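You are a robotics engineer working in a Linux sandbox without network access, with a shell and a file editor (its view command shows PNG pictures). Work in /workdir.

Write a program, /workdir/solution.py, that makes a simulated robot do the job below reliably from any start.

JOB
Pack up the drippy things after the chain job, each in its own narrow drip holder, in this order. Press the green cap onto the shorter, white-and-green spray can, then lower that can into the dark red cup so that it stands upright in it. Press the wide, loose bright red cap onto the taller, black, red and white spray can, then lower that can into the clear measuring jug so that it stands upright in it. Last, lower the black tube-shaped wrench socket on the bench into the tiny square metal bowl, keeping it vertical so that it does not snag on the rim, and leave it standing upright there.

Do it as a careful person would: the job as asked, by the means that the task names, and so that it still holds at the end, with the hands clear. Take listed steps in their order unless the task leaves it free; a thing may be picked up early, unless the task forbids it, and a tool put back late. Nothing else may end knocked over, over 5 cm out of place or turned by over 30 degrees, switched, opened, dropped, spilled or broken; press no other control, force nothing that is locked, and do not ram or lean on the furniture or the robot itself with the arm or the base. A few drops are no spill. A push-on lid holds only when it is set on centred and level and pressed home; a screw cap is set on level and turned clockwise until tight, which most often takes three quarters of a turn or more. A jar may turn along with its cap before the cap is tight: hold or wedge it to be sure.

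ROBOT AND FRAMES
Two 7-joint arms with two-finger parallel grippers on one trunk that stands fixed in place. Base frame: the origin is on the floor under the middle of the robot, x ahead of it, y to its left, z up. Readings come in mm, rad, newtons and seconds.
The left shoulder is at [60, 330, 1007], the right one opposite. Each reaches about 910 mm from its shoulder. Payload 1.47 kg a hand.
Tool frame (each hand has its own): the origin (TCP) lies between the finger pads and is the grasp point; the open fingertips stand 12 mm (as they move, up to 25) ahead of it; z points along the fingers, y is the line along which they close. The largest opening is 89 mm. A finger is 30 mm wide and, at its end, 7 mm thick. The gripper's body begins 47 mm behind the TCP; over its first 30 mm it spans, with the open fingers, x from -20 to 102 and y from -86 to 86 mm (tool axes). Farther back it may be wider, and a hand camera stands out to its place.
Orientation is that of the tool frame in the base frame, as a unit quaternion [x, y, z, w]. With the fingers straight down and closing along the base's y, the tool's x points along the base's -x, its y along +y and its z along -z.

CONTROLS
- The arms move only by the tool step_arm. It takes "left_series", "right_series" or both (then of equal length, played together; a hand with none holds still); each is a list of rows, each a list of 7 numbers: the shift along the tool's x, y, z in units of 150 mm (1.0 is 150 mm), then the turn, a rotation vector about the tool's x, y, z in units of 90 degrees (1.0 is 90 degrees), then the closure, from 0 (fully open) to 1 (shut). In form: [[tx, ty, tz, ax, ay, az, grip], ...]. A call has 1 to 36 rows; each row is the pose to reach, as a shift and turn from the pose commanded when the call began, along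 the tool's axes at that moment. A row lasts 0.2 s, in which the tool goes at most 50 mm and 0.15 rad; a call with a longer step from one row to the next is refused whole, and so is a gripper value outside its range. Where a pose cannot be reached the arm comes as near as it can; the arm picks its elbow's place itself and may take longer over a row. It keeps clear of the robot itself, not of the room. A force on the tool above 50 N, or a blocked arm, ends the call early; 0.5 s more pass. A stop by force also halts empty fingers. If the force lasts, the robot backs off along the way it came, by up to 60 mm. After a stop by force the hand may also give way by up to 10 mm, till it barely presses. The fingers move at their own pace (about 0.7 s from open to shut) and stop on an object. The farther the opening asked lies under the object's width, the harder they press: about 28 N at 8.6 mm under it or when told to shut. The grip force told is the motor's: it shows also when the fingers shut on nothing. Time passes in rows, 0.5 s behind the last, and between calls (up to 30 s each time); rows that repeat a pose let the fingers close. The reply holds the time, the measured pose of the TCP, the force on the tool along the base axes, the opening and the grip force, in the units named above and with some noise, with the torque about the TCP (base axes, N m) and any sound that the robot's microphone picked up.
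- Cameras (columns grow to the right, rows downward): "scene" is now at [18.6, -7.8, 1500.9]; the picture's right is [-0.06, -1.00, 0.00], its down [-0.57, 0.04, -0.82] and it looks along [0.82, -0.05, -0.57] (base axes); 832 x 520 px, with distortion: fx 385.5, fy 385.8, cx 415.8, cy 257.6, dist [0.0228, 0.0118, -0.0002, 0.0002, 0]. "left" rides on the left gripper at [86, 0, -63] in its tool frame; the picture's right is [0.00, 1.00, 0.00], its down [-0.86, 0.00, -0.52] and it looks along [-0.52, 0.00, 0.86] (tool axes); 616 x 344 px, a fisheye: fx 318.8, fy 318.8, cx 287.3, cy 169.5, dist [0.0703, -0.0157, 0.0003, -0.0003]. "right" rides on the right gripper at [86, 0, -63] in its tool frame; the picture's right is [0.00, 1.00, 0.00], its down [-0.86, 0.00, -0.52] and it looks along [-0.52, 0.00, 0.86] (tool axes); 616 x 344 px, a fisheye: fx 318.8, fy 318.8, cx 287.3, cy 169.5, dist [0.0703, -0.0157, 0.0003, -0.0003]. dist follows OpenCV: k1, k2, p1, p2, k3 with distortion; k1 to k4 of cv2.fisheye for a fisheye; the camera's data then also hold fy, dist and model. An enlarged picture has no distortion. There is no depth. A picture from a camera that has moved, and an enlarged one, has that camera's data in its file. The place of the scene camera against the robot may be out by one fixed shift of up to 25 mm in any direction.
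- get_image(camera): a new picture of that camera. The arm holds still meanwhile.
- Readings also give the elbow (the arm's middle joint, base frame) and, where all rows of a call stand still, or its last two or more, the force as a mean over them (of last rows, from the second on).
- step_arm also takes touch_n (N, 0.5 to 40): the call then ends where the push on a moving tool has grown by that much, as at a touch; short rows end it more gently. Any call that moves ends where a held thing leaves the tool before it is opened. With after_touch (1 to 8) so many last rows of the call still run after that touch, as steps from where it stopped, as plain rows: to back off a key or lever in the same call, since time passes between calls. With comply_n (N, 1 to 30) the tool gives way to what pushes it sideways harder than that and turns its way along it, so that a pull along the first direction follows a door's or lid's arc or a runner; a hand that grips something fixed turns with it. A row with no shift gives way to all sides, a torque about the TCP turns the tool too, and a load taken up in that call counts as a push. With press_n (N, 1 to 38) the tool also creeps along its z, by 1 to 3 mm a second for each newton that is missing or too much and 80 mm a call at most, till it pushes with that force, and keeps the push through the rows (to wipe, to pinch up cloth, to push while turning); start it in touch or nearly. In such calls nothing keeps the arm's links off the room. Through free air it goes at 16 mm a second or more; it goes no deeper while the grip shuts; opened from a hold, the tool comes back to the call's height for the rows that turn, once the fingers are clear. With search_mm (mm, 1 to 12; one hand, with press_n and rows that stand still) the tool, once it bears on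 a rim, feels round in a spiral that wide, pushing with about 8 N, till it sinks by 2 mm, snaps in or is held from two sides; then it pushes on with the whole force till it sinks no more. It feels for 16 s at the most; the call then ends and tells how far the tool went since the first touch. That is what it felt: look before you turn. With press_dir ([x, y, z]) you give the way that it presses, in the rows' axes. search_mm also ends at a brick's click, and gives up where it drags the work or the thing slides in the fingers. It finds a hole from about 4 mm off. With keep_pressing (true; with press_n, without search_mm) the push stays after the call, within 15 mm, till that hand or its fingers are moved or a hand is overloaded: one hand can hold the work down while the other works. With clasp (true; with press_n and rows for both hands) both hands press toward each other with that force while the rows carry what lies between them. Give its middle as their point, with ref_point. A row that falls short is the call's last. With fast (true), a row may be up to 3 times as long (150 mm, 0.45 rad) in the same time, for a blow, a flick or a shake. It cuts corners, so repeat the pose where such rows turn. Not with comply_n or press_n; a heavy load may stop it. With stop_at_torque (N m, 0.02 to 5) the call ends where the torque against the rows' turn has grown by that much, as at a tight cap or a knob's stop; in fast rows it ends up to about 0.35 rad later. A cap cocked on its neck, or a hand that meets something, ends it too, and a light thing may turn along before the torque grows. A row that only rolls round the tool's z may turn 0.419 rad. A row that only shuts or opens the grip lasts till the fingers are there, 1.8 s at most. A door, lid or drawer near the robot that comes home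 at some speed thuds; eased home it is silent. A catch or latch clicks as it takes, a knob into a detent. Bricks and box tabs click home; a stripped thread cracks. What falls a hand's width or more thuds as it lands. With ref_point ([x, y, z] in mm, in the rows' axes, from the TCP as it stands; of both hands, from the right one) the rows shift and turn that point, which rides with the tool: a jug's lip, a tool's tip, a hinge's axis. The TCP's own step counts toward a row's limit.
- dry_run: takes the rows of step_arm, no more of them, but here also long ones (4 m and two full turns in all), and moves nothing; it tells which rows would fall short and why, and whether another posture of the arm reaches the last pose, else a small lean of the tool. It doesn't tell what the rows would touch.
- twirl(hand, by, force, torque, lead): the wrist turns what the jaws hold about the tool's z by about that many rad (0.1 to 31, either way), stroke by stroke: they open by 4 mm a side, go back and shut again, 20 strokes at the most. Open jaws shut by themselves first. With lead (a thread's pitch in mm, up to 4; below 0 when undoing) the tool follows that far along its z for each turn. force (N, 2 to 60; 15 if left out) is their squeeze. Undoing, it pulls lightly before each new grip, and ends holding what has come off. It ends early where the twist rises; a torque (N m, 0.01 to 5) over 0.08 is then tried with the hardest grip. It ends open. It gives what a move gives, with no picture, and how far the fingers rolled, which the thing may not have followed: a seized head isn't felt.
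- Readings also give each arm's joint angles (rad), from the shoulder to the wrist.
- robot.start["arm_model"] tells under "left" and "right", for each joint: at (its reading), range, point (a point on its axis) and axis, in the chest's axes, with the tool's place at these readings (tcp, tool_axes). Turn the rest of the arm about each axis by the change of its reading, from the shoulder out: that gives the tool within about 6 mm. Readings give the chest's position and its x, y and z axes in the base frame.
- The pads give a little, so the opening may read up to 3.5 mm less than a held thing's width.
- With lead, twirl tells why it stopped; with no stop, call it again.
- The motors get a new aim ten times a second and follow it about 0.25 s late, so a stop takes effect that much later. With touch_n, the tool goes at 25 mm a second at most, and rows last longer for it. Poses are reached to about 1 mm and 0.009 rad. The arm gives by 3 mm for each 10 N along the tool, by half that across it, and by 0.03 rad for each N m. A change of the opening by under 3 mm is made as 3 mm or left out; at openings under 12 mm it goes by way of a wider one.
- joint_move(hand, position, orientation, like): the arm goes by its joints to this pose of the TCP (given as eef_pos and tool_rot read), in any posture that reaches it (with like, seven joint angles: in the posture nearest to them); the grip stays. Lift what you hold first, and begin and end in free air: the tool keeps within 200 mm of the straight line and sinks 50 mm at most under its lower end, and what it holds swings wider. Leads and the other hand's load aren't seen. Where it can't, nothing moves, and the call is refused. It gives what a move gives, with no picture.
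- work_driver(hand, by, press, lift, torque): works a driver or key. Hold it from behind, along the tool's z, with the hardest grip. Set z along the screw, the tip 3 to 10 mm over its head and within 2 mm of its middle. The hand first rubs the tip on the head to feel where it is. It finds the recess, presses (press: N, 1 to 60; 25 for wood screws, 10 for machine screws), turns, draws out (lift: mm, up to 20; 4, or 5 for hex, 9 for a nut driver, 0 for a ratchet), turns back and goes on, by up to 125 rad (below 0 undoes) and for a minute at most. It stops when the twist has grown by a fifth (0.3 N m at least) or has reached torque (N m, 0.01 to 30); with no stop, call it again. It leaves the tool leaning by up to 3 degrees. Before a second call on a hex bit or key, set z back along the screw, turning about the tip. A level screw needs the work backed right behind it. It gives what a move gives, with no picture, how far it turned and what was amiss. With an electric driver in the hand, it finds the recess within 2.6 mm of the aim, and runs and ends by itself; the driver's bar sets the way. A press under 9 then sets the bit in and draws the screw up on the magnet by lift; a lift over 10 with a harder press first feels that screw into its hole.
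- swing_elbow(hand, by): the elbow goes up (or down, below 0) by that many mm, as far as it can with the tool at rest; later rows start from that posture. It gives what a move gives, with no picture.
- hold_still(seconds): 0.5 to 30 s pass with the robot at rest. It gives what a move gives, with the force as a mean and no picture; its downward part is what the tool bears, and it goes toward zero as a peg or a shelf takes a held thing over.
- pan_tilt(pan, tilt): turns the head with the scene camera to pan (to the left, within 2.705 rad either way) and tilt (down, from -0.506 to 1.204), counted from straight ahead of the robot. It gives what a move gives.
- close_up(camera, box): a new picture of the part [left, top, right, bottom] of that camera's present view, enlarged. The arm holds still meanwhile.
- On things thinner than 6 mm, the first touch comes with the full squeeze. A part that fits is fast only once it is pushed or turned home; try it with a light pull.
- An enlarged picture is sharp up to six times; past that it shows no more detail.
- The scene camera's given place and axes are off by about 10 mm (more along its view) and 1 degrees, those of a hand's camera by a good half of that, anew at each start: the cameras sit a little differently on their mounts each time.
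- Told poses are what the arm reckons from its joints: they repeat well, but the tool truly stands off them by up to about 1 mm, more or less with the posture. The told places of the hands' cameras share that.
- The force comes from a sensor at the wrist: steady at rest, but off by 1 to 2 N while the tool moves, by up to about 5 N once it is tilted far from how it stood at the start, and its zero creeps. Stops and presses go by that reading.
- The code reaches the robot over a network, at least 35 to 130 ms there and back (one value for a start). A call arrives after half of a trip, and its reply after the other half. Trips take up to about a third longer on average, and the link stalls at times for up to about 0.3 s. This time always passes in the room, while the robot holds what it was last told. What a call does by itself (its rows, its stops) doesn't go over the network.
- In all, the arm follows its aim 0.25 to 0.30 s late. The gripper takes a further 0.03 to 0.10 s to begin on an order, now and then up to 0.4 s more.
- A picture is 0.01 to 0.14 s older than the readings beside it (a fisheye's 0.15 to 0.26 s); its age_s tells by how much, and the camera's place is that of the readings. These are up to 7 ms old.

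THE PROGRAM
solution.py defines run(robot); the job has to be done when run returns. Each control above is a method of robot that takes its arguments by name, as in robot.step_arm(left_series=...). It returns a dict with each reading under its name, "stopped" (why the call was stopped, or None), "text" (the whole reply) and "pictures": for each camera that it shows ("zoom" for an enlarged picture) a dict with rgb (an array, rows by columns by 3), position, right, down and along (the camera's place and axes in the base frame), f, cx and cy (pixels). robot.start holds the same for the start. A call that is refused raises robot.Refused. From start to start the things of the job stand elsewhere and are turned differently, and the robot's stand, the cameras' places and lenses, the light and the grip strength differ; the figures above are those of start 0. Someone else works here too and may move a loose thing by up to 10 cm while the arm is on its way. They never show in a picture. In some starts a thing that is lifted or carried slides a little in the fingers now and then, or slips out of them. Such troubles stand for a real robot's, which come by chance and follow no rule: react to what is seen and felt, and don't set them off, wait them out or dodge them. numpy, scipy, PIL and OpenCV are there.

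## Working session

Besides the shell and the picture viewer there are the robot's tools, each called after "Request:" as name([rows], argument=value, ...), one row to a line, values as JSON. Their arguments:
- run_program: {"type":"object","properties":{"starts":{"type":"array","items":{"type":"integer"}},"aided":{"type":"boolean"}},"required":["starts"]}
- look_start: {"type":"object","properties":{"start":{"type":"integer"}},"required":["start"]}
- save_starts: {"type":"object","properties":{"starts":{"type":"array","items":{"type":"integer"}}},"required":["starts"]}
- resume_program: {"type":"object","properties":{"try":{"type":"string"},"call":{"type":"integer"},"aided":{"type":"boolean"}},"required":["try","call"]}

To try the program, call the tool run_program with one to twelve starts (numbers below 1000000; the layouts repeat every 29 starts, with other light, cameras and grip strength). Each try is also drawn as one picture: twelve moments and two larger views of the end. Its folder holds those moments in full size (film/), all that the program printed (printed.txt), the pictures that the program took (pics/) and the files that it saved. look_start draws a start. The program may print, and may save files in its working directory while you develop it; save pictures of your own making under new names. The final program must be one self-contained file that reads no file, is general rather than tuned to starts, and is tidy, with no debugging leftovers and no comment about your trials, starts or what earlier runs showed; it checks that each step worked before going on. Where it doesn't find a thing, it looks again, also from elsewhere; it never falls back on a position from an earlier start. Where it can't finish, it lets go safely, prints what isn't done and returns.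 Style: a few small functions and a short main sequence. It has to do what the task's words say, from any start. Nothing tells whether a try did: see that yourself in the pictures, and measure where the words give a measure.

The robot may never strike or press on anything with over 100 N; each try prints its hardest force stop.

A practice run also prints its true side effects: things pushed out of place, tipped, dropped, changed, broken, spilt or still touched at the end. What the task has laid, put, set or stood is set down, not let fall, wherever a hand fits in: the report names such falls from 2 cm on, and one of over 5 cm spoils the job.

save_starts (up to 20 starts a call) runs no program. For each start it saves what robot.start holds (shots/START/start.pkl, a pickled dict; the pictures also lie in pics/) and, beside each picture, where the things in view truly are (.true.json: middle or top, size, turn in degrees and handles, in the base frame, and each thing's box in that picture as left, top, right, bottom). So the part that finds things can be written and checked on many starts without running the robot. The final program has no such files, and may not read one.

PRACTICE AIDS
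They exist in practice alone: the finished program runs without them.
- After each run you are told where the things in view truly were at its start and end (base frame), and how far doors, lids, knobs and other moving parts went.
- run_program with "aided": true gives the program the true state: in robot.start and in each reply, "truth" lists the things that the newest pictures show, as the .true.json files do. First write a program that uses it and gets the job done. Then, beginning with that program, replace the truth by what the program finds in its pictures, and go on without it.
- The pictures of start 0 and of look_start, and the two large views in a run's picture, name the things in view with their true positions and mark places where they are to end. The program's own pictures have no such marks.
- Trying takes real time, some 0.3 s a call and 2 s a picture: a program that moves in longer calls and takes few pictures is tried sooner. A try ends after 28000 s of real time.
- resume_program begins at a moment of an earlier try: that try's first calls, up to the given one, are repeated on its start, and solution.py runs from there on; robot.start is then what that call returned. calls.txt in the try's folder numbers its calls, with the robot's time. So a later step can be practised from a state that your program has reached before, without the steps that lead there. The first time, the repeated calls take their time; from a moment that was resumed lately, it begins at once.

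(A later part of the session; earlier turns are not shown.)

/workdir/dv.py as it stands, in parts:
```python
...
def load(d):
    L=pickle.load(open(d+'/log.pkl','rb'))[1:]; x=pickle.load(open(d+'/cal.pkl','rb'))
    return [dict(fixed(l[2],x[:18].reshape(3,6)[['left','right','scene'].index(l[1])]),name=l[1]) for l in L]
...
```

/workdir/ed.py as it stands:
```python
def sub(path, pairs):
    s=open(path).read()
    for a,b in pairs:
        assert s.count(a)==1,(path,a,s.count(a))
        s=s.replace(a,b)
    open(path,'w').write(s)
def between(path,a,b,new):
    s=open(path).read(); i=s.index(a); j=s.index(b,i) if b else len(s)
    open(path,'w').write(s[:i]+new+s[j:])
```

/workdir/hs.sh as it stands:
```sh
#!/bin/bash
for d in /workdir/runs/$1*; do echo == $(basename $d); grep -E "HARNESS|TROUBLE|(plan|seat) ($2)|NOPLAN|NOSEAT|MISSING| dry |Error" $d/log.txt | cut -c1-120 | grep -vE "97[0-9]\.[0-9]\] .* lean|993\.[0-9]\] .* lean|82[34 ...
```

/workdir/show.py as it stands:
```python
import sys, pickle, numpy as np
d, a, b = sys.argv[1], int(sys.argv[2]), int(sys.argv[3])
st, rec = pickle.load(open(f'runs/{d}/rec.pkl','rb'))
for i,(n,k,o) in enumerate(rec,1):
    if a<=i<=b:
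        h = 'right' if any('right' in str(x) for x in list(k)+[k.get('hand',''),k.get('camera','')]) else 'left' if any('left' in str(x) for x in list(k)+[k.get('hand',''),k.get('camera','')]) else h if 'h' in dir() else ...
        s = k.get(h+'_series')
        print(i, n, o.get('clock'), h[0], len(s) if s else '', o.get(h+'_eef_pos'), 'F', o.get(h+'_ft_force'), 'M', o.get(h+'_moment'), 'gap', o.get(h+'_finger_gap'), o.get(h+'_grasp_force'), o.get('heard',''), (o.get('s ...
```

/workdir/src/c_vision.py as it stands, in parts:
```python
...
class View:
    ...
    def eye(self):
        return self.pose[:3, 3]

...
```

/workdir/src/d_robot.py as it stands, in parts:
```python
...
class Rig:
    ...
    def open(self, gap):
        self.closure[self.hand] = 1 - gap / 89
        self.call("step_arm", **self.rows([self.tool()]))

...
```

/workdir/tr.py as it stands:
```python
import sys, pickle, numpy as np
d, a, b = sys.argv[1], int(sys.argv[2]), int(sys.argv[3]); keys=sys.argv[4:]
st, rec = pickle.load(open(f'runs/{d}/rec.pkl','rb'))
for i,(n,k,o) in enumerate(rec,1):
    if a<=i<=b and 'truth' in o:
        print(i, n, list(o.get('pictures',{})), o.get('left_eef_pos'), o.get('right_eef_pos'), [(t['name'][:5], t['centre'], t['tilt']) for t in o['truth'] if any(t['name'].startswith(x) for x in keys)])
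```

Request:
run_program(starts=[1,5,22,6,14,21], aided=true)

```text
start 1: the program ran to its end; ended at 291 s after 205 calls; force stops 0; side effects: lubricant can is still touched; lubricant can/cap is still touched; picture: runs/022_start1/film.png
truly, at the start (base frame, mm): chain lube can middle [528.0, 186.0, 901.0], turned 47.0 degrees; dark red parts cup middle [790.0, 124.0, 843.0], turned 39.0 degrees; spray can middle [601.0, -278.0, 909.0], turned 154.0 degrees; measuring jug middle [634.0, -129.0, 892.0], turned -21.0 degrees; extra-large impact socket middle [632.0, 246.0, 840.0], turned 60.0 degrees; float bowl middle [681.0, 25.0, 832.0], turned -115.0 degrees
truly, at the end (base frame, mm): chain lube can middle [702.0, 199.0, 971.0], turned 157.0 degrees; dark red parts cup middle [790.0, 124.0, 843.0], turned 39.0 degrees; spray can middle [601.0, -278.0, 909.0], turned 154.0 degrees; measuring jug middle [634.0, -129.0, 892.0], turned -21.0 degrees; extra-large impact socket middle [632.0, 246.0, 840.0], turned 60.0 degrees; float bowl middle [700.0, 7.0, 832.0], turned -131.0 degrees; lid middle [700.0, 198.0, 1043.0], turned 87.0 degrees; friction disc middle [828.0, 291.0, 828.0], turned 26.0 degrees; friction disc middle [828.0, 293.0, 825.0], turned 13.0 degrees; friction disc middle [828.0, 295.0, 822.0], turned 0.0 degrees; clutch basket middle [988.0, 305.0, 840.0], turned 0.0 degrees; clutch hub middle [968.0, 20.0, 837.0], turned 0.0 degrees; left workbench drawer middle [771.0, 368.0, 678.0], slid to 0.0 (shut 0.0, open 545.0); yellow wire brush middle [843.0, -89.0, 830.0], turned -8.0 degrees; red rag middle [878.0, 520.0, 823.0], its own corners [[782.0, 386.0, 821.0], [1000.0, 420.0, 821.0], [971.0, 654.0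, 821.0], [748.0, 623.0, 821.0]], 99% lying open; green nylon brush middle [848.0, -134.0, 830.0], turned 1.0 degrees
truly, parts that move: right workbench drawer slides from 0 (shut) to 545 (open) mm: 0 at the start, 0 to 0 on the way, 0 at the end; left workbench drawer slides from 0 (shut) to 545 (open) mm: 0 at the start, 0 to 0 on the way, 0 at the end
the short can has left the fingers
the hand met something
the hand met something
the hand met something
the hand met something
the hand met something
the hand met something
the hand met something
the hand met something
the hand met something
the hand met something
the hand met something
the hand met something
the hand met something
the hand met something
the hand met something
the hand met something
the hand met something
the hand met something
the hand met something
the hand met something
the hand met something
not done: short can to cup
not done: red cap to tall can
not done: tall can to jug
not done: socket to bowl

start 5: the program ran to its end; ended at 263 s after 228 calls; force stops 0; side effects: none; picture: runs/022_start5/film.png
truly, at the start (base frame, mm): chain lube can middle [649.0, 153.0, 901.0], turned -177.0 degrees; dark red parts cup middle [688.0, 43.0, 843.0], turned 101.0 degrees; spray can middle [643.0, -524.0, 909.0], turned -127.0 degrees; measuring jug middle [574.0, -123.0, 892.0], turned -90.0 degrees; extra-large impact socket middle [574.0, 152.0, 840.0], turned -63.0 degrees; float bowl middle [620.0, 230.0, 832.0], turned 132.0 degrees
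truly, at the end (base frame, mm): chain lube can middle [673.0, -158.0, 853.0], turned 170.0 degrees; dark red parts cup middle [688.0, 43.0, 843.0], turned 101.0 degrees; spray can middle [643.0, -524.0, 909.0], turned -127.0 degrees; measuring jug middle [573.0, -122.0, 892.0], turned -90.0 degrees; extra-large impact socket middle [574.0, 152.0, 840.0], turned -63.0 degrees; float bowl middle [620.0, 230.0, 832.0], turned 132.0 degrees; lid middle [590.0, -370.0, 846.0], turned 0.0 degrees
truly, parts that move: right workbench drawer slides from 0 (shut) to 545 (open) mm: 0 at the start, 0 to 0 on the way, 0 at the end; left workbench drawer slides from 0 (shut) to 545 (open) mm: 0 at the start, 0 to 0 on the way, 0 at the end
the short can has left the fingers
no way to take the short can
no way to take the short can
no way to take the short can
no way to take the short can
no way to take the short can
no way to take the short can
no way to take the short can
no way to take the short can
no way to take the short can
no way to take the short can
no way to take the short can
no way to take the short can
no way to take the short can
no way to take the short can
no way to take the short can
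no way to take the short can
no way to take the short can
no way to take the short can
no way to take the short can
no way to take the short can
not done: short can to cup
not done: red cap to tall can
not done: tall can to jug
not done: socket to bowl

start 22: the program ran to its end; ended at 369 s after 295 calls; force stops 0; side effects: lubricant can is still touched; pressed on bench with the arm or base; picture: runs/022_start22/film.png
truly, at the start (base frame, mm): chain lube can middle [611.0, 383.0, 901.0], turned 173.0 degrees; dark red parts cup middle [882.0, 85.0, 843.0], turned 177.0 degrees; spray can middle [649.0, -529.0, 909.0], turned -21.0 degrees; measuring jug middle [566.0, -176.0, 892.0], turned -105.0 degrees; extra-large impact socket middle [720.0, -27.0, 840.0], turned 78.0 degrees; float bowl middle [650.0, 81.0, 832.0], turned 87.0 degrees
truly, at the end (base frame, mm): chain lube can middle [651.0, 599.0, 937.0], turned -122.0 degrees; dark red parts cup middle [882.0, 85.0, 843.0], turned 177.0 degrees; spray can middle [649.0, -529.0, 909.0], turned -21.0 degrees; measuring jug middle [566.0, -176.0, 892.0], turned -105.0 degrees; extra-large impact socket middle [720.0, -27.0, 840.0], turned 78.0 degrees; float bowl middle [650.0, 81.0, 832.0], turned 87.0 degrees; lid middle [650.0, 598.0, 1010.0], turned 75.0 degrees; cross screwdriver middle [788.0, 670.0, 835.0], turned 3.0 degrees; spanner middle [798.0, 725.0, 824.0], turned -2.0 degrees; red rag middle [828.0, 470.0, 823.0], its own corners [[732.0, 336.0, 821.0], [950.0, 370.0, 821.0], [921.0, 604.0, 821.0], [698.0, 573.0, 821.0]], 99% lying open; left workbench drawer middle [721.0, 318.0, 678.0], slid to 0.0 (shut 0.0, open 545.0); friction disc middle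 [778.0, 245.0, 822.0], turned 0.0 degrees; friction disc middle [778.0, 243.0, 825.0], turned 13.0 degrees; friction disc middle [778.0, 241.0, 828.0], turned 26.0 degrees; lid middle [540.0, -420.0, 846.0], turned 0.0 degrees
truly, parts that move: left workbench drawer slides from 0 (shut) to 545 (open) mm: 0 at the start, 0 to 0 on the way, 0 at the end; right workbench drawer slides from 0 (shut) to 545 (open) mm: 0 at the start, 0 to 0 on the way, 0 at the end
the short can has left the fingers
the short can has not come down on its seat
the short can has not come down on its seat
the short can has not come down on its seat
the hand met something
the hand met something
the hand met something
the hand met something
the hand met something
the hand met something
the hand met something
the hand met something
the hand met something
the hand met something
the hand met something
the hand met something
the hand met something
the hand met something
the hand met something
the hand met something
the hand met something
the hand met something
not done: short can to cup
not done: red cap to tall can
not done: tall can to jug
not done: socket to bowl

start 6: the program ran to its end; ended at 259 s after 229 calls; force stops 0; side effects: none; picture: runs/022_start6/film.png
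truly, at the start (base frame, mm): chain lube can middle [701.0, 431.0, 901.0], turned 57.0 degrees; dark red parts cup middle [694.0, 109.0, 843.0], turned -63.0 degrees; spray can middle [676.0, -478.0, 909.0], turned 20.0 degrees; measuring jug middle [608.0, -119.0, 892.0], turned 137.0 degrees; extra-large impact socket middle [664.0, 353.0, 840.0], turned -158.0 degrees; float bowl middle [577.0, 137.0, 832.0], turned 56.0 degrees
truly, at the end (base frame, mm): chain lube can middle [793.0, 518.0, 854.0], turned -145.0 degrees; dark red parts cup middle [694.0, 109.0, 843.0], turned -63.0 degrees; spray can middle [676.0, -478.0, 909.0], turned 20.0 degrees; measuring jug middle [608.0, -119.0, 892.0], turned 137.0 degrees; extra-large impact socket middle [664.0, 353.0, 840.0], turned -158.0 degrees; float bowl middle [577.0, 137.0, 832.0], turned 56.0 degrees; lid middle [590.0, -370.0, 846.0], turned 0.0 degrees
truly, parts that move: left workbench drawer slides from 0 (shut) to 545 (open) mm: 0 at the start, 0 to 0 on the way, 0 at the end
the short can has left the fingers
no way to take the short can
no way to take the short can
no way to take the short can
no way to take the short can
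no way to take the short can
no way to take the short can
no way to take the short can
no way to take the short can
no way to take the short can
no way to take the short can
no way to take the short can
no way to take the short can
no way to take the short can
no way to take the short can
no way to take the short can
no way to take the short can
no way to take the short can
no way to take the short can
no way to take the short can
no way to take the short can
not done: short can to cup
not done: red cap to tall can
not done: tall can to jug
not done: socket to bowl

start 14: the program ran to its end; ended at 606 s after 423 calls; force stops 0; side effects: none; picture: runs/022_start14/film.png
truly, at the start (base frame, mm): chain lube can middle [637.0, 202.0, 901.0], turned -46.0 degrees; dark red parts cup middle [809.0, 11.0, 843.0], turned -7.0 degrees; spray can middle [725.0, -323.0, 909.0], turned -131.0 degrees; measuring jug middle [552.0, -241.0, 892.0], turned 93.0 degrees; extra-large impact socket middle [485.0, 95.0, 840.0], turned 14.0 degrees; float bowl middle [526.0, 32.0, 832.0], turned -44.0 degrees
truly, at the end (base frame, mm): chain lube can middle [809.0, 11.0, 905.0], turned 21.0 degrees; dark red parts cup middle [809.0, 11.0, 843.0], turned -7.0 degrees; spray can middle [554.0, -256.0, 913.0], turned 14.0 degrees; measuring jug middle [552.0, -241.0, 892.0], turned 93.0 degrees; extra-large impact socket middle [527.0, 31.0, 844.0], turned 24.0 degrees; float bowl middle [526.0, 32.0, 832.0], turned -44.0 degrees; lid middle [554.0, -256.0, 997.0], turned 124.0 degrees
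truly, parts that move: left workbench drawer slides from 0 (shut) to 545 (open) mm: 0 at the start, 0 to 0 on the way, 0 at the end; right workbench drawer slides from 0 (shut) to 545 (open) mm: 0 at the start, 0 to 0 on the way, 0 at the end
the short can has left the fingers
the tall can has left the fingers

start 21: the program ran to its end; ended at 648 s after 424 calls; force stops 0; side effects: none; picture: runs/022_start21/film.png
truly, at the start (base frame, mm): chain lube can middle [573.0, 150.0, 901.0], turned 35.0 degrees; dark red parts cup middle [888.0, 76.0, 843.0], turned -167.0 degrees; spray can middle [606.0, -235.0, 909.0], turned 117.0 degrees; measuring jug middle [704.0, -95.0, 892.0], turned 0.0 degrees; extra-large impact socket middle [796.0, 51.0, 840.0], turned 161.0 degrees; float bowl middle [693.0, 256.0, 832.0], turned 82.0 degrees
truly, at the end (base frame, mm): chain lube can middle [890.0, 77.0, 905.0], turned 76.0 degrees; dark red parts cup middle [888.0, 76.0, 843.0], turned -167.0 degrees; spray can middle [689.0, -94.0, 913.0], turned 57.0 degrees; measuring jug middle [704.0, -95.0, 892.0], turned 0.0 degrees; extra-large impact socket middle [693.0, 255.0, 844.0], turned 152.0 degrees; float bowl middle [693.0, 256.0, 832.0], turned 82.0 degrees
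truly, parts that move: left workbench drawer slides from 0 (shut) to 545 (open) mm: 0 at the start, 0 to 0 on the way, 0 at the end; right workbench drawer slides from 0 (shut) to 545 (open) mm: 0 at the start, 0 to 0 on the way, 0 at the end
the short can has left the fingers
the tall can has left the fingers
```

```bash
cd /workdir && ./hs.sh 022 "short|tall"
```

```text
== 022_start1
[108] HARNESS drop short can [550.0, 50.0, 820.0] toward 48
[112] TROUBLE the short can has left the fingers
[148] plan short can [664.8, 85.2, 852.3] right lean 15.0 yaw 52.0
[164] seat short can [700.0, 200.0, 820.0] up 1.0 lean 105.3 yaw 39.9
[165] TROUBLE the hand met something
[166] seat short can [700.0, 200.0, 820.0] up 1.0 lean 105.3 yaw 39.9
[167] TROUBLE the hand met something
[168] seat short can [700.0, 200.0, 820.0] up 1.0 lean 105.3 yaw 39.9
[169] TROUBLE the hand met something
[170] seat short can [700.0, 200.0, 820.0] up 1.0 lean 105.3 yaw 39.9
[171] TROUBLE the hand met something
[172] seat short can [700.0, 200.0, 820.0] up 1.0 lean 105.3 yaw 39.9
[173] TROUBLE the hand met something
[174] seat short can [700.0, 200.0, 820.0] up 1.0 lean 105.3 yaw 39.9
[175] TROUBLE the hand met something
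[176] seat short can [700.0, 200.0, 820.0] up 1.0 lean 105.3 yaw 39.9
[177] TROUBLE the hand met something
[178] seat short can [700.0, 200.0, 820.0] up 1.0 lean 105.3 yaw 39.9
[179] TROUBLE the hand met something
[180] seat short can [700.0, 200.0, 820.0] up 1.0 lean 105.3 yaw 39.9
[181] TROUBLE the hand met something
[182] seat short can [700.0, 200.0, 820.0] up 1.0 lean 105.3 yaw 39.9
[183] TROUBLE the hand met something
[184] seat short can [700.0, 200.0, 820.0] up 1.0 lean 105.3 yaw 39.9
[185] TROUBLE the hand met something
[186] seat short can [700.0, 200.0, 820.0] up 1.0 lean 105.3 yaw 39.9
[187] TROUBLE the hand met something
[188] seat short can [700.0, 200.0, 820.0] up 1.0 lean 105.3 yaw 39.9
[189] TROUBLE the hand met something
[190] seat short can [700.0, 200.0, 820.0] up 1.0 lean 105.3 yaw 39.9
[191] TROUBLE the hand met something
[192] seat short can [700.0, 200.0, 820.0] up 1.0 lean 105.3 yaw 39.9
[193] TROUBLE the hand met something
[194] seat short can [700.0, 200.0, 820.0] up 1.0 lean 105.3 yaw 39.9
[195] TROUBLE the hand met something
[196] seat short can [700.0, 200.0, 820.0] up 1.0 lean 105.3 yaw 39.9
[197] TROUBLE the hand met something
[198] seat short can [700.0, 200.0, 820.0] up 1.0 lean 105.3 yaw 39.9
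[199] TROUBLE the hand met something
[200] seat short can [700.0, 200.0, 820.0] up 1.0 lean 105.3 yaw 39.9
[201] TROUBLE the hand met something
[202] seat short can [700.0, 200.0, 820.0] up 1.0 lean 105.3 yaw 39.9
[203] TROUBLE the hand met something
[204] seat short can [700.0, 200.0, 820.0] up 1.0 lean 105.3 yaw 39.9
[205] TROUBLE the hand met something
== 022_start14
[109] HARNESS drop short can [700.0, 150.0, 820.0] toward 103
[113] TROUBLE the short can has left the fingers
[149] plan short can [615.9, 211.1, 853.6] left lean 23.0 yaw -58.8
[165] seat short can [700.0, 100.0, 820.0] up 1.0 lean -67.0 yaw 80.0
[276] HARNESS drop tall can [650.0, -350.0, 820.0] toward 284
[280] TROUBLE the tall can has left the fingers
[316] plan tall can [704.0, -442.4, 848.3] right lean 0.0 yaw -63.9
[332] seat tall can [550.0, -400.0, 820.0] up 1.0 lean 90.1 yaw 40.0
== 022_start21
[78] plan short can [569.6, 150.5, 968.5] left lean 60.0 yaw -20.0
[94] HARNESS drop short can [600.0, 100.0, 820.0] toward 25
[97] TROUBLE the short can has left the fingers
[133] plan short can [684.8, 80.8, 849.9] left lean 0.0 yaw 8.4
[149] seat short can [700.0, 150.0, 820.0] up 1.0 lean 90.0 yaw -0.0
[164] plan short can [699.4, 150.9, 968.5] left lean 60.0 yaw -20.0
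[274] HARNESS drop tall can [700.0, -300.0, 820.0] toward 251
[278] TROUBLE the tall can has left the fingers
[314] plan tall can [579.4, -345.3, 849.6] right lean -0.0 yaw -114.4
[330] seat tall can [600.0, -200.0, 820.0] up 1.0 lean 90.4 yaw 20.0
== 022_start22
[79] plan short can [607.8, 383.9, 969.6] left lean 53.0 yaw 10.0
[95] HARNESS drop short can [650.0, 300.0, 820.0] toward 76
[99] TROUBLE the short can has left the fingers
[135] plan short can [739.7, 373.1, 850.6] left lean 0.0 yaw 74.9
[151] seat short can [650.0, 200.0, 820.0] up 1.0 lean 90.1 yaw -20.0
[159] TROUBLE the short can has not come down on its seat
[160] seat short can [650.0, 350.0, 820.0] up 1.0 lean 90.2 yaw -0.0
[168] TROUBLE the short can has not come down on its seat
[169] seat short can [650.0, 450.0, 820.0] up 1.0 lean 90.1 yaw 20.0
[177] TROUBLE the short can has not come down on its seat
[178] seat short can [650.0, 600.0, 820.0] up 1.0 lean 90.1 yaw 20.0
[183] TROUBLE the hand met something
[184] seat short can [650.0, 600.0, 820.0] up 1.0 lean 90.1 yaw 20.0
[189] TROUBLE the hand met something
[190] seat short can [650.0, 600.0, 820.0] up 1.0 lean 90.1 yaw 20.0
[195] TROUBLE the hand met something
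[196] seat short can [650.0, 600.0, 820.0] up 1.0 lean 90.2 yaw 20.0
[202] TROUBLE the hand met something
[203] seat short can [650.0, 600.0, 820.0] up 1.0 lean 90.2 yaw 20.0
[208] TROUBLE the hand met something
[209] seat short can [650.0, 600.0, 820.0] up 1.0 lean 90.2 yaw 20.0
[215] TROUBLE the hand met something
[216] seat short can [650.0, 600.0, 820.0] up 1.0 lean 90.3 yaw 20.0
[222] TROUBLE the hand met something
[223] seat short can [650.0, 600.0, 820.0] up 1.0 lean 90.2 yaw 20.0
[230] TROUBLE the hand met something
[231] seat short can [650.0, 600.0, 820.0] up 1.0 lean 90.2 yaw 20.0
[236] TROUBLE the hand met something
[237] seat short can [650.0, 600.0, 820.0] up 1.0 lean 90.2 yaw 20.0
[242] TROUBLE the hand met something
[243] seat short can [650.0, 600.0, 820.0] up 1.0 lean 90.2 yaw 20.0
[248] TROUBLE the hand met something
[249] seat short can [650.0, 600.0, 820.0] up 1.0 lean 90.2 yaw 20.0
[256] TROUBLE the hand met something
[257] seat short can [650.0, 600.0, 820.0] up 1.0 lean 90.3 yaw 20.0
[262] TROUBLE the hand met something
[263] seat short can [650.0, 600.0, 820.0] up 1.0 lean 90.3 yaw 20.0
[268] TROUBLE the hand met something
[269] seat short can [650.0, 600.0, 820.0] up 1.0 lean 90.3 yaw 20.0
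[275] TROUBLE the hand met something
[276] seat short can [650.0, 600.0, 820.0] up 1.0 lean 90.3 yaw 20.0
[281] TROUBLE the hand met something
[282] seat short can [650.0, 600.0, 820.0] up 1.0 lean 90.3 yaw 20.0
[288] TROUBLE the hand met something
[289] seat short can [650.0, 600.0, 820.0] up 1.0 lean 90.2 yaw 20.0
[295] TROUBLE the hand met something
== 022_start5
[93] HARNESS drop short can [700.0, -100.0, 820.0] toward 260
[97] TROUBLE the short can has left the fingers
[132] NOPLAN short can 429
[132] NOPLAN short can 48
[132] TROUBLE no way to take the short can
[137] NOPLAN short can 429
[137] NOPLAN short can 48
[137] TROUBLE no way to take the short can
[142] NOPLAN short can 429
[142] NOPLAN short can 48
[142] TROUBLE no way to take the short can
[147] NOPLAN short can 429
[147] NOPLAN short can 48
[147] TROUBLE no way to take the short can
[152] NOPLAN short can 429
[152] NOPLAN short can 48
[152] TROUBLE no way to take the short can
[157] NOPLAN short can 429
[157] NOPLAN short can 48
[157] TROUBLE no way to take the short can
[162] NOPLAN short can 429
[162] NOPLAN short can 48
[162] TROUBLE no way to take the short can
[167] NOPLAN short can 429
[167] NOPLAN short can 48
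[167] TROUBLE no way to take the short can
[172] NOPLAN short can 429
[172] NOPLAN short can 48
[172] TROUBLE no way to take the short can
[177] NOPLAN short can 429
[177] NOPLAN short can 48
[177] TROUBLE no way to take the short can
[182] NOPLAN short can 429
[182] NOPLAN short can 48
[182] TROUBLE no way to take the short can
[187] NOPLAN short can 429
[187] NOPLAN short can 48
[187] TROUBLE no way to take the short can
[192] NOPLAN short can 429
[192] NOPLAN short can 48
[192] TROUBLE no way to take the short can
[197] NOPLAN short can 429
[197] NOPLAN short can 48
[197] TROUBLE no way to take the short can
[202] NOPLAN short can 429
[202] NOPLAN short can 48
[202] TROUBLE no way to take the short can
[207] NOPLAN short can 429
[207] NOPLAN short can 48
[207] TROUBLE no way to take the short can
[212] NOPLAN short can 429
[212] NOPLAN short can 48
[212] TROUBLE no way to take the short can
[217] NOPLAN short can 429
[217] NOPLAN short can 48
[217] TROUBLE no way to take the short can
[222] NOPLAN short can 429
[222] NOPLAN short can 48
[222] TROUBLE no way to take the short can
[227] NOPLAN short can 429
[227] NOPLAN short can 48
[227] TROUBLE no way to take the short can
== 022_start6
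[94] HARNESS drop short can [650.0, 500.0, 820.0] toward 304
[98] TROUBLE the short can has left the fingers
[133] NOPLAN short can 273
[133] NOPLAN short can 14
[133] TROUBLE no way to take the short can
[138] NOPLAN short can 286
[138] NOPLAN short can 14
[138] TROUBLE no way to take the short can
[143] NOPLAN short can 273
[143] NOPLAN short can 14
[143] TROUBLE no way to take the short can
[148] NOPLAN short can 286
[148] NOPLAN short can 14
[148] TROUBLE no way to take the short can
[153] NOPLAN short can 273
[153] NOPLAN short can 14
[153] TROUBLE no way to take the short can
[158] NOPLAN short can 273
[158] NOPLAN short can 14
[158] TROUBLE no way to take the short can
[163] NOPLAN short can 273
[163] NOPLAN short can 14
[163] TROUBLE no way to take the short can
[168] NOPLAN short can 273
[168] NOPLAN short can 14
[168] TROUBLE no way to take the short can
[173] NOPLAN short can 273
[173] NOPLAN short can 14
[173] TROUBLE no way to take the short can
[178] NOPLAN short can 273
[178] NOPLAN short can 14
[178] TROUBLE no way to take the short can
[183] NOPLAN short can 273
[183] NOPLAN short can 14
[183] TROUBLE no way to take the short can
[188] NOPLAN short can 273
[188] NOPLAN short can 14
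[188] TROUBLE no way to take the short can
[193] NOPLAN short can 273
[193] NOPLAN short can 14
[193] TROUBLE no way to take the short can
[198] NOPLAN short can 273
[198] NOPLAN short can 14
[198] TROUBLE no way to take the short can
[203] NOPLAN short can 273
[203] NOPLAN short can 14
[203] TROUBLE no way to take the short can
[208] NOPLAN short can 273
[208] NOPLAN short can 14
[208] TROUBLE no way to take the short can
[213] NOPLAN short can 273
[213] NOPLAN short can 14
[213] TROUBLE no way to take the short can
[218] NOPLAN short can 273
[218] NOPLAN short can 14
[218] TROUBLE no way to take the short can
[223] NOPLAN short can 273
[223] NOPLAN short can 14
[223] TROUBLE no way to take the short can
[228] NOPLAN short can 273
[228] NOPLAN short can 14
[228] TROUBLE no way to take the short can
```

```bash
cd /workdir && for r in 011_start8 011_start7 015_start10; do echo == $r; n=$(grep -m1 -E "left the tool|left the fingers" runs/$r/log.txt | sed 's/^\[\([0-9]*\)\].*/\1/'); grep -E "plan|hold" runs/$r/log.txt | awk -F'[][]' -v n=$n '$2<=n' | tail -3 | cut -c1-150; python3 show.py $r $((n-6)) $((n+1)) | grep -v None | cut -c1-175; python3 tr.py $r $((n-8)) $((n+40)) chain spray | awk 'NR<=6' | cut -c1-200; done
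```

```text
== 011_start8
[56] hold green cap [0.22, 0.24, 0.22, 0.22] grip [1.3, -0.7, 29.0] tilt 0.1 err [-2.7, 0.4, 1.7] truetilt 0
[60] hold green cap [0.19, 0.19, 0.18, 0.18] grip [0.9, -0.5, 29.2] tilt 0.1 err [-1.7, 0.2, 1.3] truetilt 0
[91] plan short can left lean 30.0 yaw -12.6
98 hold_still 149.3 l  [675.2, 211.1, 1030.7] F [-0.7, -0.2, -0.1] M [0.03, -0.11, 0.03] gap 81.2 0.0  
101 step_arm 152.6 l 7 [674.8, 210.7, 970.9] F [-0.5, -0.1, -0.1] M [0.02, -0.08, 0.02] gap 81.2 0.0  
102 step_arm 154.4 l 1 [674.7, 210.5, 970.9] F [-0.3, -0.1, -0.2] M [-0.04, -0.11, 0.04] gap 65.6 27.4  
103 step_arm 155.6 l 3 [674.7, 210.8, 1015.6] F [-0.7, 0.0, -0.1] M [0.03, -0.1, 0.02] gap 61.6 2.5  
104 hold_still 156.7 l  [675.0, 210.6, 1015.9] F [-0.4, -0.2, -0.2] M [0.03, -0.08, 0.02] gap 0.0 17.4  
105 step_arm 157.4 l 22 [674.9, 210.6, 1020.7] F [-0.5, -0.2, -0.4] M [0.02, -0.1, 0.02] gap 0.0 17.7  e commanded pose is now the measured one
96 close_up ['zoom'] None None [('chain', [676.0, 210.0, 901.0], 0), ('spray', [682.0, -266.0, 909.0], 0)]
97 step_arm [] [675.4, 211.0, 1030.8] [399.2, -559.8, 1199.6] [('chain', [676.0, 210.0, 901.0], 0), ('spray', [682.0, -266.0, 909.0], 0)]
98 hold_still [] [675.2, 211.1, 1030.7] [399.2, -559.8, 1199.6] [('chain', [676.0, 210.0, 901.0], 0), ('spray', [682.0, -266.0, 909.0], 0)]
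99 get_image ['left'] None None [('chain', [676.0, 210.0, 901.0], 0), ('spray', [682.0, -266.0, 909.0], 0)]
100 close_up ['zoom'] None None [('chain', [676.0, 210.0, 901.0], 0), ('spray', [682.0, -266.0, 909.0], 0)]
101 step_arm [] [674.8, 210.7, 970.9] [399.2, -559.8, 1199.6] [('chain', [676.0, 210.0, 901.0], 0), ('spray', [682.0, -266.0, 909.0], 0)]
== 011_start7
[139] hold red cap [0.23, 0.23, 0.23, 0.2] grip [-0.7, -0.3, 30.8] tilt 0.3 err [0.7, -0.2, -0.7] truetilt 0
[169] plan tall can right lean 30.0 yaw 7.2
[185] hold tall can [0.22, 0.22, 0.22, 0.2] grip [-1.0, -0.5, 173.8] tilt 0.1 err [0.5, 0.1, -0.1] truetilt 0
181 step_arm 240.5 r 3 [620.4, -209.0, 1038.2] F [0.6, 0.2, -3.7] M [-0.02, 0.09, -0.02] gap 65.3 27.3  
182 hold_still 241.6 r  [620.6, -209.1, 1038.2] F [0.6, 0.2, -3.8] M [-0.01, 0.09, -0.02] gap 65.3 27.4  
183 hold_still 242.6 r  [620.5, -209.1, 1038.2] F [0.8, 0.0, -3.7] M [0.01, 0.12, 0.0] gap 65.3 27.8  
187 step_arm 245.6 r 10 [599.2, -124.1, 1130.7] F [0.6, 0.0, 0.3] M [0.0, 0.09, 0.01] gap 0.0 23.0 thud, thud e commanded pose is now the measured one
188 step_arm 250.7 r 22 [400.3, -560.3, 1201.0] F [0.7, 0.2, 0.3] M [-0.01, 0.1, -0.01] gap 0.0 22.9  
179 step_arm [] [399.6, 559.9, 1199.0] [621.4, -209.5, 994.0] [('chain', [875.0, 112.0, 905.0], 0), ('spray', [622.0, -210.0, 909.0], 0)]
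180 step_arm [] [399.6, 559.9, 1199.0] [621.2, -209.7, 993.8] [('chain', [875.0, 112.0, 905.0], 0), ('spray', [622.0, -210.0, 909.0], 0)]
181 step_arm [] [399.6, 559.8, 1199.0] [620.4, -209.0, 1038.2] [('chain', [875.0, 112.0, 905.0], 0), ('spray', [621.0, -209.0, 954.0], 0)]
182 hold_still [] [399.6, 559.9, 1199.0] [620.6, -209.1, 1038.2] [('chain', [875.0, 112.0, 905.0], 0), ('spray', [621.0, -209.0, 954.0], 0)]
183 hold_still [] [399.6, 559.9, 1199.0] [620.5, -209.1, 1038.2] [('chain', [875.0, 112.0, 905.0], 0), ('spray', [621.0, -209.0, 954.0], 0)]
184 get_image ['right'] None None [('chain', [875.0, 112.0, 905.0], 0), ('spray', [621.0, -209.0, 954.0], 0)]
== 015_start10
[137] hold red cap [0.25, 0.25, 0.25, 0.23] grip [-0.7, 0.2, 30.2] tilt 0.3 err [0.6, -0.5, -0.6] truetilt 0
[166] plan tall can right lean 30.0 yaw -9.8
[182] hold tall can [0.23, 0.23, 0.23, 0.22] grip [-1.4, 1.0, 173.7] tilt 0.3 err [0.5, -1.2, -0.6] truetilt 0
178 step_arm 235.6 r 3 [564.4, -456.5, 1037.6] F [0.8, -0.1, -4.3] M [-0.02, 0.1, -0.01] gap 64.9 28.1  
179 hold_still 236.7 r  [564.6, -456.4, 1037.5] F [1.0, -0.1, -4.7] M [-0.02, 0.08, -0.01] gap 64.9 27.9  
180 hold_still 237.7 r  [564.6, -456.4, 1037.6] F [1.3, 0.1, -4.7] M [-0.04, 0.13, -0.03] gap 64.9 28.0  
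184 step_arm 240.8 r 17 [547.2, -335.6, 1087.7] F [0.7, -0.1, -0.1] M [-0.01, 0.1, 0.0] gap 0.0 23.0 thud e commanded pose is now the measured one
185 step_arm 244.2 r 14 [400.0, -560.3, 1200.0] F [1.1, -0.1, -0.4] M [0.0, 0.11, 0.01] gap 0.0 22.6  
176 step_arm [] [399.6, 560.2, 1199.9] [564.2, -455.3, 992.9] [('chain', [608.0, 155.0, 905.0], 0), ('spray', [565.0, -456.0, 909.0], 0)]
177 step_arm [] [399.6, 560.2, 1199.9] [564.3, -455.9, 993.2] [('chain', [608.0, 155.0, 905.0], 0), ('spray', [565.0, -456.0, 909.0], 0)]
178 step_arm [] [399.6, 560.1, 1199.9] [564.4, -456.5, 1037.6] [('chain', [608.0, 155.0, 905.0], 0), ('spray', [565.0, -456.0, 954.0], 0)]
179 hold_still [] [399.6, 560.1, 1199.9] [564.6, -456.4, 1037.5] [('chain', [608.0, 155.0, 905.0], 0), ('spray', [565.0, -456.0, 954.0], 0)]
180 hold_still [] [399.6, 560.1, 1199.9] [564.6, -456.4, 1037.6] [('chain', [608.0, 155.0, 905.0], 0), ('spray', [565.0, -456.0, 954.0], 0)]
181 get_image ['right'] None None [('chain', [608.0, 155.0, 905.0], 0), ('spray', [565.0, -456.0, 954.0], 0)]
```

```bash
cd /workdir && cat > fk.py <<'EOF'
import pickle,sys,numpy as np
from scipy.spatial.transform import Rotation as R
np.set_printoptions(precision=2,suppress=True,linewidth=200)
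def fk(model,q,chest):
    T=np.eye(4); pts=[]
    for j,a in zip(model['joints'],q):
        p,ax=np.array(j['point'],float),np.array(j['axis'],float)
        pts.append((T[:3,:3]@p+T[:3,3]+chest,T[:3,:3]@ax))
        M=np.eye(4); M[:3,:3]=R.from_rotvec(ax*(a-j['at'])).as_matrix(); M[:3,3]=p-M[:3,:3]@p; T=T@M
    return pts,T[:3,:3]@np.array(model['tcp'])+T[:3,3]+chest
if __name__=='__main__':
    st,rec=pickle.load(open(f'runs/{sys.argv[1]}/rec.pkl','rb')); h=sys.argv[2]; m=st['arm_model'][h]
    if len(sys.argv)==3: print(m)
    for n in map(int,sys.argv[3:]):
        o=rec[n-1][2]; pts,tcp=fk(m,o[h+'_joint angles'],np.array(st['chest position']))
        print(n,o[h+'_eef_pos'],o[h+'_ft_force'],(o['stopped'] or '')[:80],o[h+'_joint angles']); print('  ',[p.round().tolist() for p,_ in pts])
EOF
python3 fk.py 022_start22 left | cut -c1-1500; python3 fk.py 022_start22 left 158 167 183; python3 fk.py 022_start1 right 165 167; python3 fk.py 022_start21 left 156;python3 fk.py 022_start14 right 339
```

```text
{'at': [0.66986, -0.24051, 0.06161, 1.37165, 0.01641, 2.0101, -2.40541], 'range': [[-3.05433, 3.05433], [-2.02458, 2.05949], [-3.05433, 3.05433], [-0.05236, 3.15905], [-3.05433, 3.05433], [-1.65806, 3.10669], [-3.05433, 3.05433]], 'point': [[60.0, 330.0, 0.0], [60.0, 330.0, 0.0], [5.3, 373.3, 284.6], [43.2, 339.2, 297.0], [247.6, 152.2, 512.8], [247.6, 152.2, 512.8], [303.9, 101.1, 415.8]], 'axis': [[0.0, 0.0, -1.0], [0.6209, 0.7839, 0.0], [0.1867, -0.1479, -0.9712], [0.6665, 0.7453, 0.0147], [-0.6705, 0.608, -0.4252], [0.6718, 0.7408, -0.0002], [0.0002, 0.0, 1.0]], 'slides': [False, False, False, False, False, False, False], 'tcp': [303.8, 101.1, 266.0], 'tool_axes': [[-1.0, 0.0004, 0.0002], [0.0004, 1.0, 0.0], [-0.0002, 0.0, -1.0]]}Traceback (most recent call last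):
  File "/workdir/fk.py", line 15, in <module>
    o=rec[n-1][2]; pts,tcp=fk(m,o[h+'_joint angles'],np.array(st['chest position']))
                           ~~^^^^^^^^^^^^^^^^^^^^^^^^^^^^^^^^^^^^^^^^^^^^^^^^^^^^^^^
  File "/workdir/fk.py", line 6, in fk
    for j,a in zip(model['joints'],q):
                   ~~~~~^^^^^^^^^^
KeyError: 'joints'
Traceback (most recent call last):
  File "/workdir/fk.py", line 15, in <module>
    o=rec[n-1][2]; pts,tcp=fk(m,o[h+'_joint angles'],np.array(st['chest position']))
                           ~~^^^^^^^^^^^^^^^^^^^^^^^^^^^^^^^^^^^^^^^^^^^^^^^^^^^^^^^
  File "/workdir/fk.py", line 6, in fk
    for j,a in zip(model['joints'],q):
                   ~~~~~^^^^^^^^^^
KeyError: 'joints'
Traceback (most recent call last):
  File "/workdir/fk.py", line 15, in <module>
    o=rec[n-1][2]; pts,tcp=fk(m,o[h+'_joint angles'],np.array(st['chest position']))
                           ~~^^^^^^^^^^^^^^^^^^^^^^^^^^^^^^^^^^^^^^^^^^^^^^^^^^^^^^^
  File "/workdir/fk.py", line 6, in fk
    for j,a in zip(model['joints'],q):
                   ~~~~~^^^^^^^^^^
KeyError: 'joints'
Traceback (most recent call last):
  File "/workdir/fk.py", line 15, in <module>
    o=rec[n-1][2]; pts,tcp=fk(m,o[h+'_joint angles'],np.array(st['chest position']))
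                           ~~^^^^^^^^^^^^^^^^^^^^^^^^^^^^^^^^^^^^^^^^^^^^^^^^^^^^^^^
  File "/workdir/fk.py", line 6, in fk
    for j,a in zip(model['joints'],q):
                   ~~~~~^^^^^^^^^^
KeyError: 'joints'
```

```bash
cd /workdir && python3 - <<'EOF'
from ed import *
sub('fk.py',[("""    for j,a in zip(model['joints'],q):
        p,ax=np.array(j['point'],float),np.array(j['axis'],float)""","""    for p,ax,at,a in zip(model['point'],model['axis'],model['at'],q):
        p,ax=np.array(p,float),np.array(ax,float)"""),("(a-j['at'])","(a-at)")])
EOF
python3 fk.py 022_start22 left 157 166 183; python3 fk.py 022_start1 right 165 167; python3 fk.py 022_start21 left 156;python3 fk.py 022_start14 right 339; python3 fk.py 019_start21 left 88 98 150;  python3 fk.py 019_start0 left 48 
```

```text
157 [653.0, 202.1, 936.0] [0.9, -1.7, -3.2]  [0.117, 0.752, 0.003, 2.244, -0.218, -1.438, 0.035]
   [[60.0, 330.0, 1007.0], [60.0, 330.0, 1007.0], [259.0, 307.0, 1221.0], [297.0, 302.0, 1185.0], [422.0, 286.0, 858.0], [422.0, 286.0, 858.0], [513.0, 253.0, 935.0]]
166 [651.8, 350.4, 933.2] [0.7, -1.2, -2.4]  [-0.009, 0.735, -0.059, 2.309, -0.056, -1.477, 0.054]
   [[60.0, 330.0, 1007.0], [60.0, 330.0, 1007.0], [257.0, 332.0, 1224.0], [295.0, 335.0, 1189.0], [405.0, 354.0, 856.0], [405.0, 354.0, 856.0], [502.0, 351.0, 933.0]]
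183 [652.8, 600.7, 938.0] [0.3, -1.2, -2.6] stopped in row 1 (left hand): the arm was blocked (hand on something outside); t [-0.304, 0.817, -0.215, 2.086, -0.101, -1.342, 0.188]
   [[60.0, 330.0, 1007.0], [60.0, 330.0, 1007.0], [264.0, 394.0, 1208.0], [294.0, 415.0, 1170.0], [417.0, 529.0, 861.0], [417.0, 529.0, 861.0], [512.0, 549.0, 937.0]]
165 [698.4, 197.4, 990.9] [0.4, -0.3, -2.8] stopped in row 24 (right hand): the arm was blocked; the commanded pose is now t [0.66, 1.34, 0.058, 0.942, -0.058, -0.956, -0.023]
   [[60.0, -330.0, 1007.0], [60.0, -330.0, 1007.0], [285.0, -155.0, 1074.0], [293.0, -145.0, 1023.0], [530.0, 55.0, 858.0], [530.0, 55.0, 858.0], [588.0, 104.0, 956.0]]
167 [698.9, 198.0, 993.9] [0.2, -0.3, -3.1] stopped in row 4 (right hand): the arm was blocked; the commanded pose is now th [0.66, 1.356, 0.058, 0.913, -0.059, -0.953, -0.023]
   [[60.0, -330.0, 1007.0], [60.0, -330.0, 1007.0], [286.0, -154.0, 1069.0], [293.0, -145.0, 1018.0], [532.0, 56.0, 858.0], [532.0, 56.0, 858.0], [589.0, 104.0, 956.0]]
156 [703.1, 149.7, 887.1] [2.2, -2.3, -4.2] stopped in row 15 (left hand): the force on the tool changed by as much as was a [0.298, 0.559, 0.098, 2.098, -2.721, 1.134, 2.899]
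   [[60.0, 330.0, 1007.0], [60.0, 330.0, 1007.0], [209.0, 284.0, 1255.0], [249.0, 266.0, 1228.0], [456.0, 168.0, 962.0], [456.0, 168.0, 962.0], [553.0, 150.0, 887.0]]
339 [553.3, -397.8, 913.2] [1.5, 2.4, -4.7] stopped in row 14 (right hand): the force on the tool changed by as much as was  [-2.002, 1.696, 1.337, 2.534, -0.063, 0.148, -1.772]
   [[60.0, -330.0, 1007.0], [60.0, -330.0, 1007.0], [-62.0, -594.0, 971.0], [-15.0, -614.0, 959.0], [316.0, -499.0, 929.0], [316.0, -499.0, 929.0], [438.0, -494.0, 913.0]]
88 [568.7, 150.0, 968.9] [-0.1, -1.5, -1.6]  [1.44, 0.11, -1.176, 2.627, -0.216, -0.595, 0.229]
   [[60.0, 330.0, 1007.0], [60.0, 330.0, 1007.0], [64.0, 298.0, 1298.0], [115.0, 284.0, 1296.0], [339.0, 252.0, 1028.0], [339.0, 252.0, 1028.0], [447.0, 194.0, 1043.0]]
98 [812.9, 101.8, 1026.4] [0.5, -1.0, -4.5]  [3.065, -1.203, -1.623, 0.806, 1.4, -0.833, -2.597]
   [[60.0, 330.0, 1007.0], [60.0, 330.0, 1007.0], [333.0, 351.0, 1112.0], [338.0, 298.0, 1110.0], [629.0, 127.0, 1206.0], [629.0, 127.0, 1206.0], [691.0, 146.0, 1101.0]]
150 [886.9, 75.9, 973.4] [0.6, -1.5, -3.5] stopped in row 6 (left hand): the force on the tool changed by as much as was as [0.471, 1.03, -0.237, 0.977, 0.909, 0.131, -0.73]
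   [[60.0, 330.0, 1007.0], [60.0, 330.0, 1007.0], [284.0, 216.0, 1158.0], [313.0, 215.0, 1114.0], [641.0, 111.0, 1045.0], [641.0, 111.0, 1045.0], [764.0, 120.0, 1047.0]]
48 [598.6, 350.3, 849.8] [0.0, -0.6, 0.3]  [-0.305, 0.211, 0.236, 2.403, -0.169, 0.019, 0.082]
   [[60.0, 330.0, 1007.0], [60.0, 330.0, 1007.0], [119.0, 349.0, 1293.0], [170.0, 352.0, 1283.0], [411.0, 357.0, 1027.0], [411.0, 357.0, 1027.0], [525.0, 351.0, 981.0]]
```

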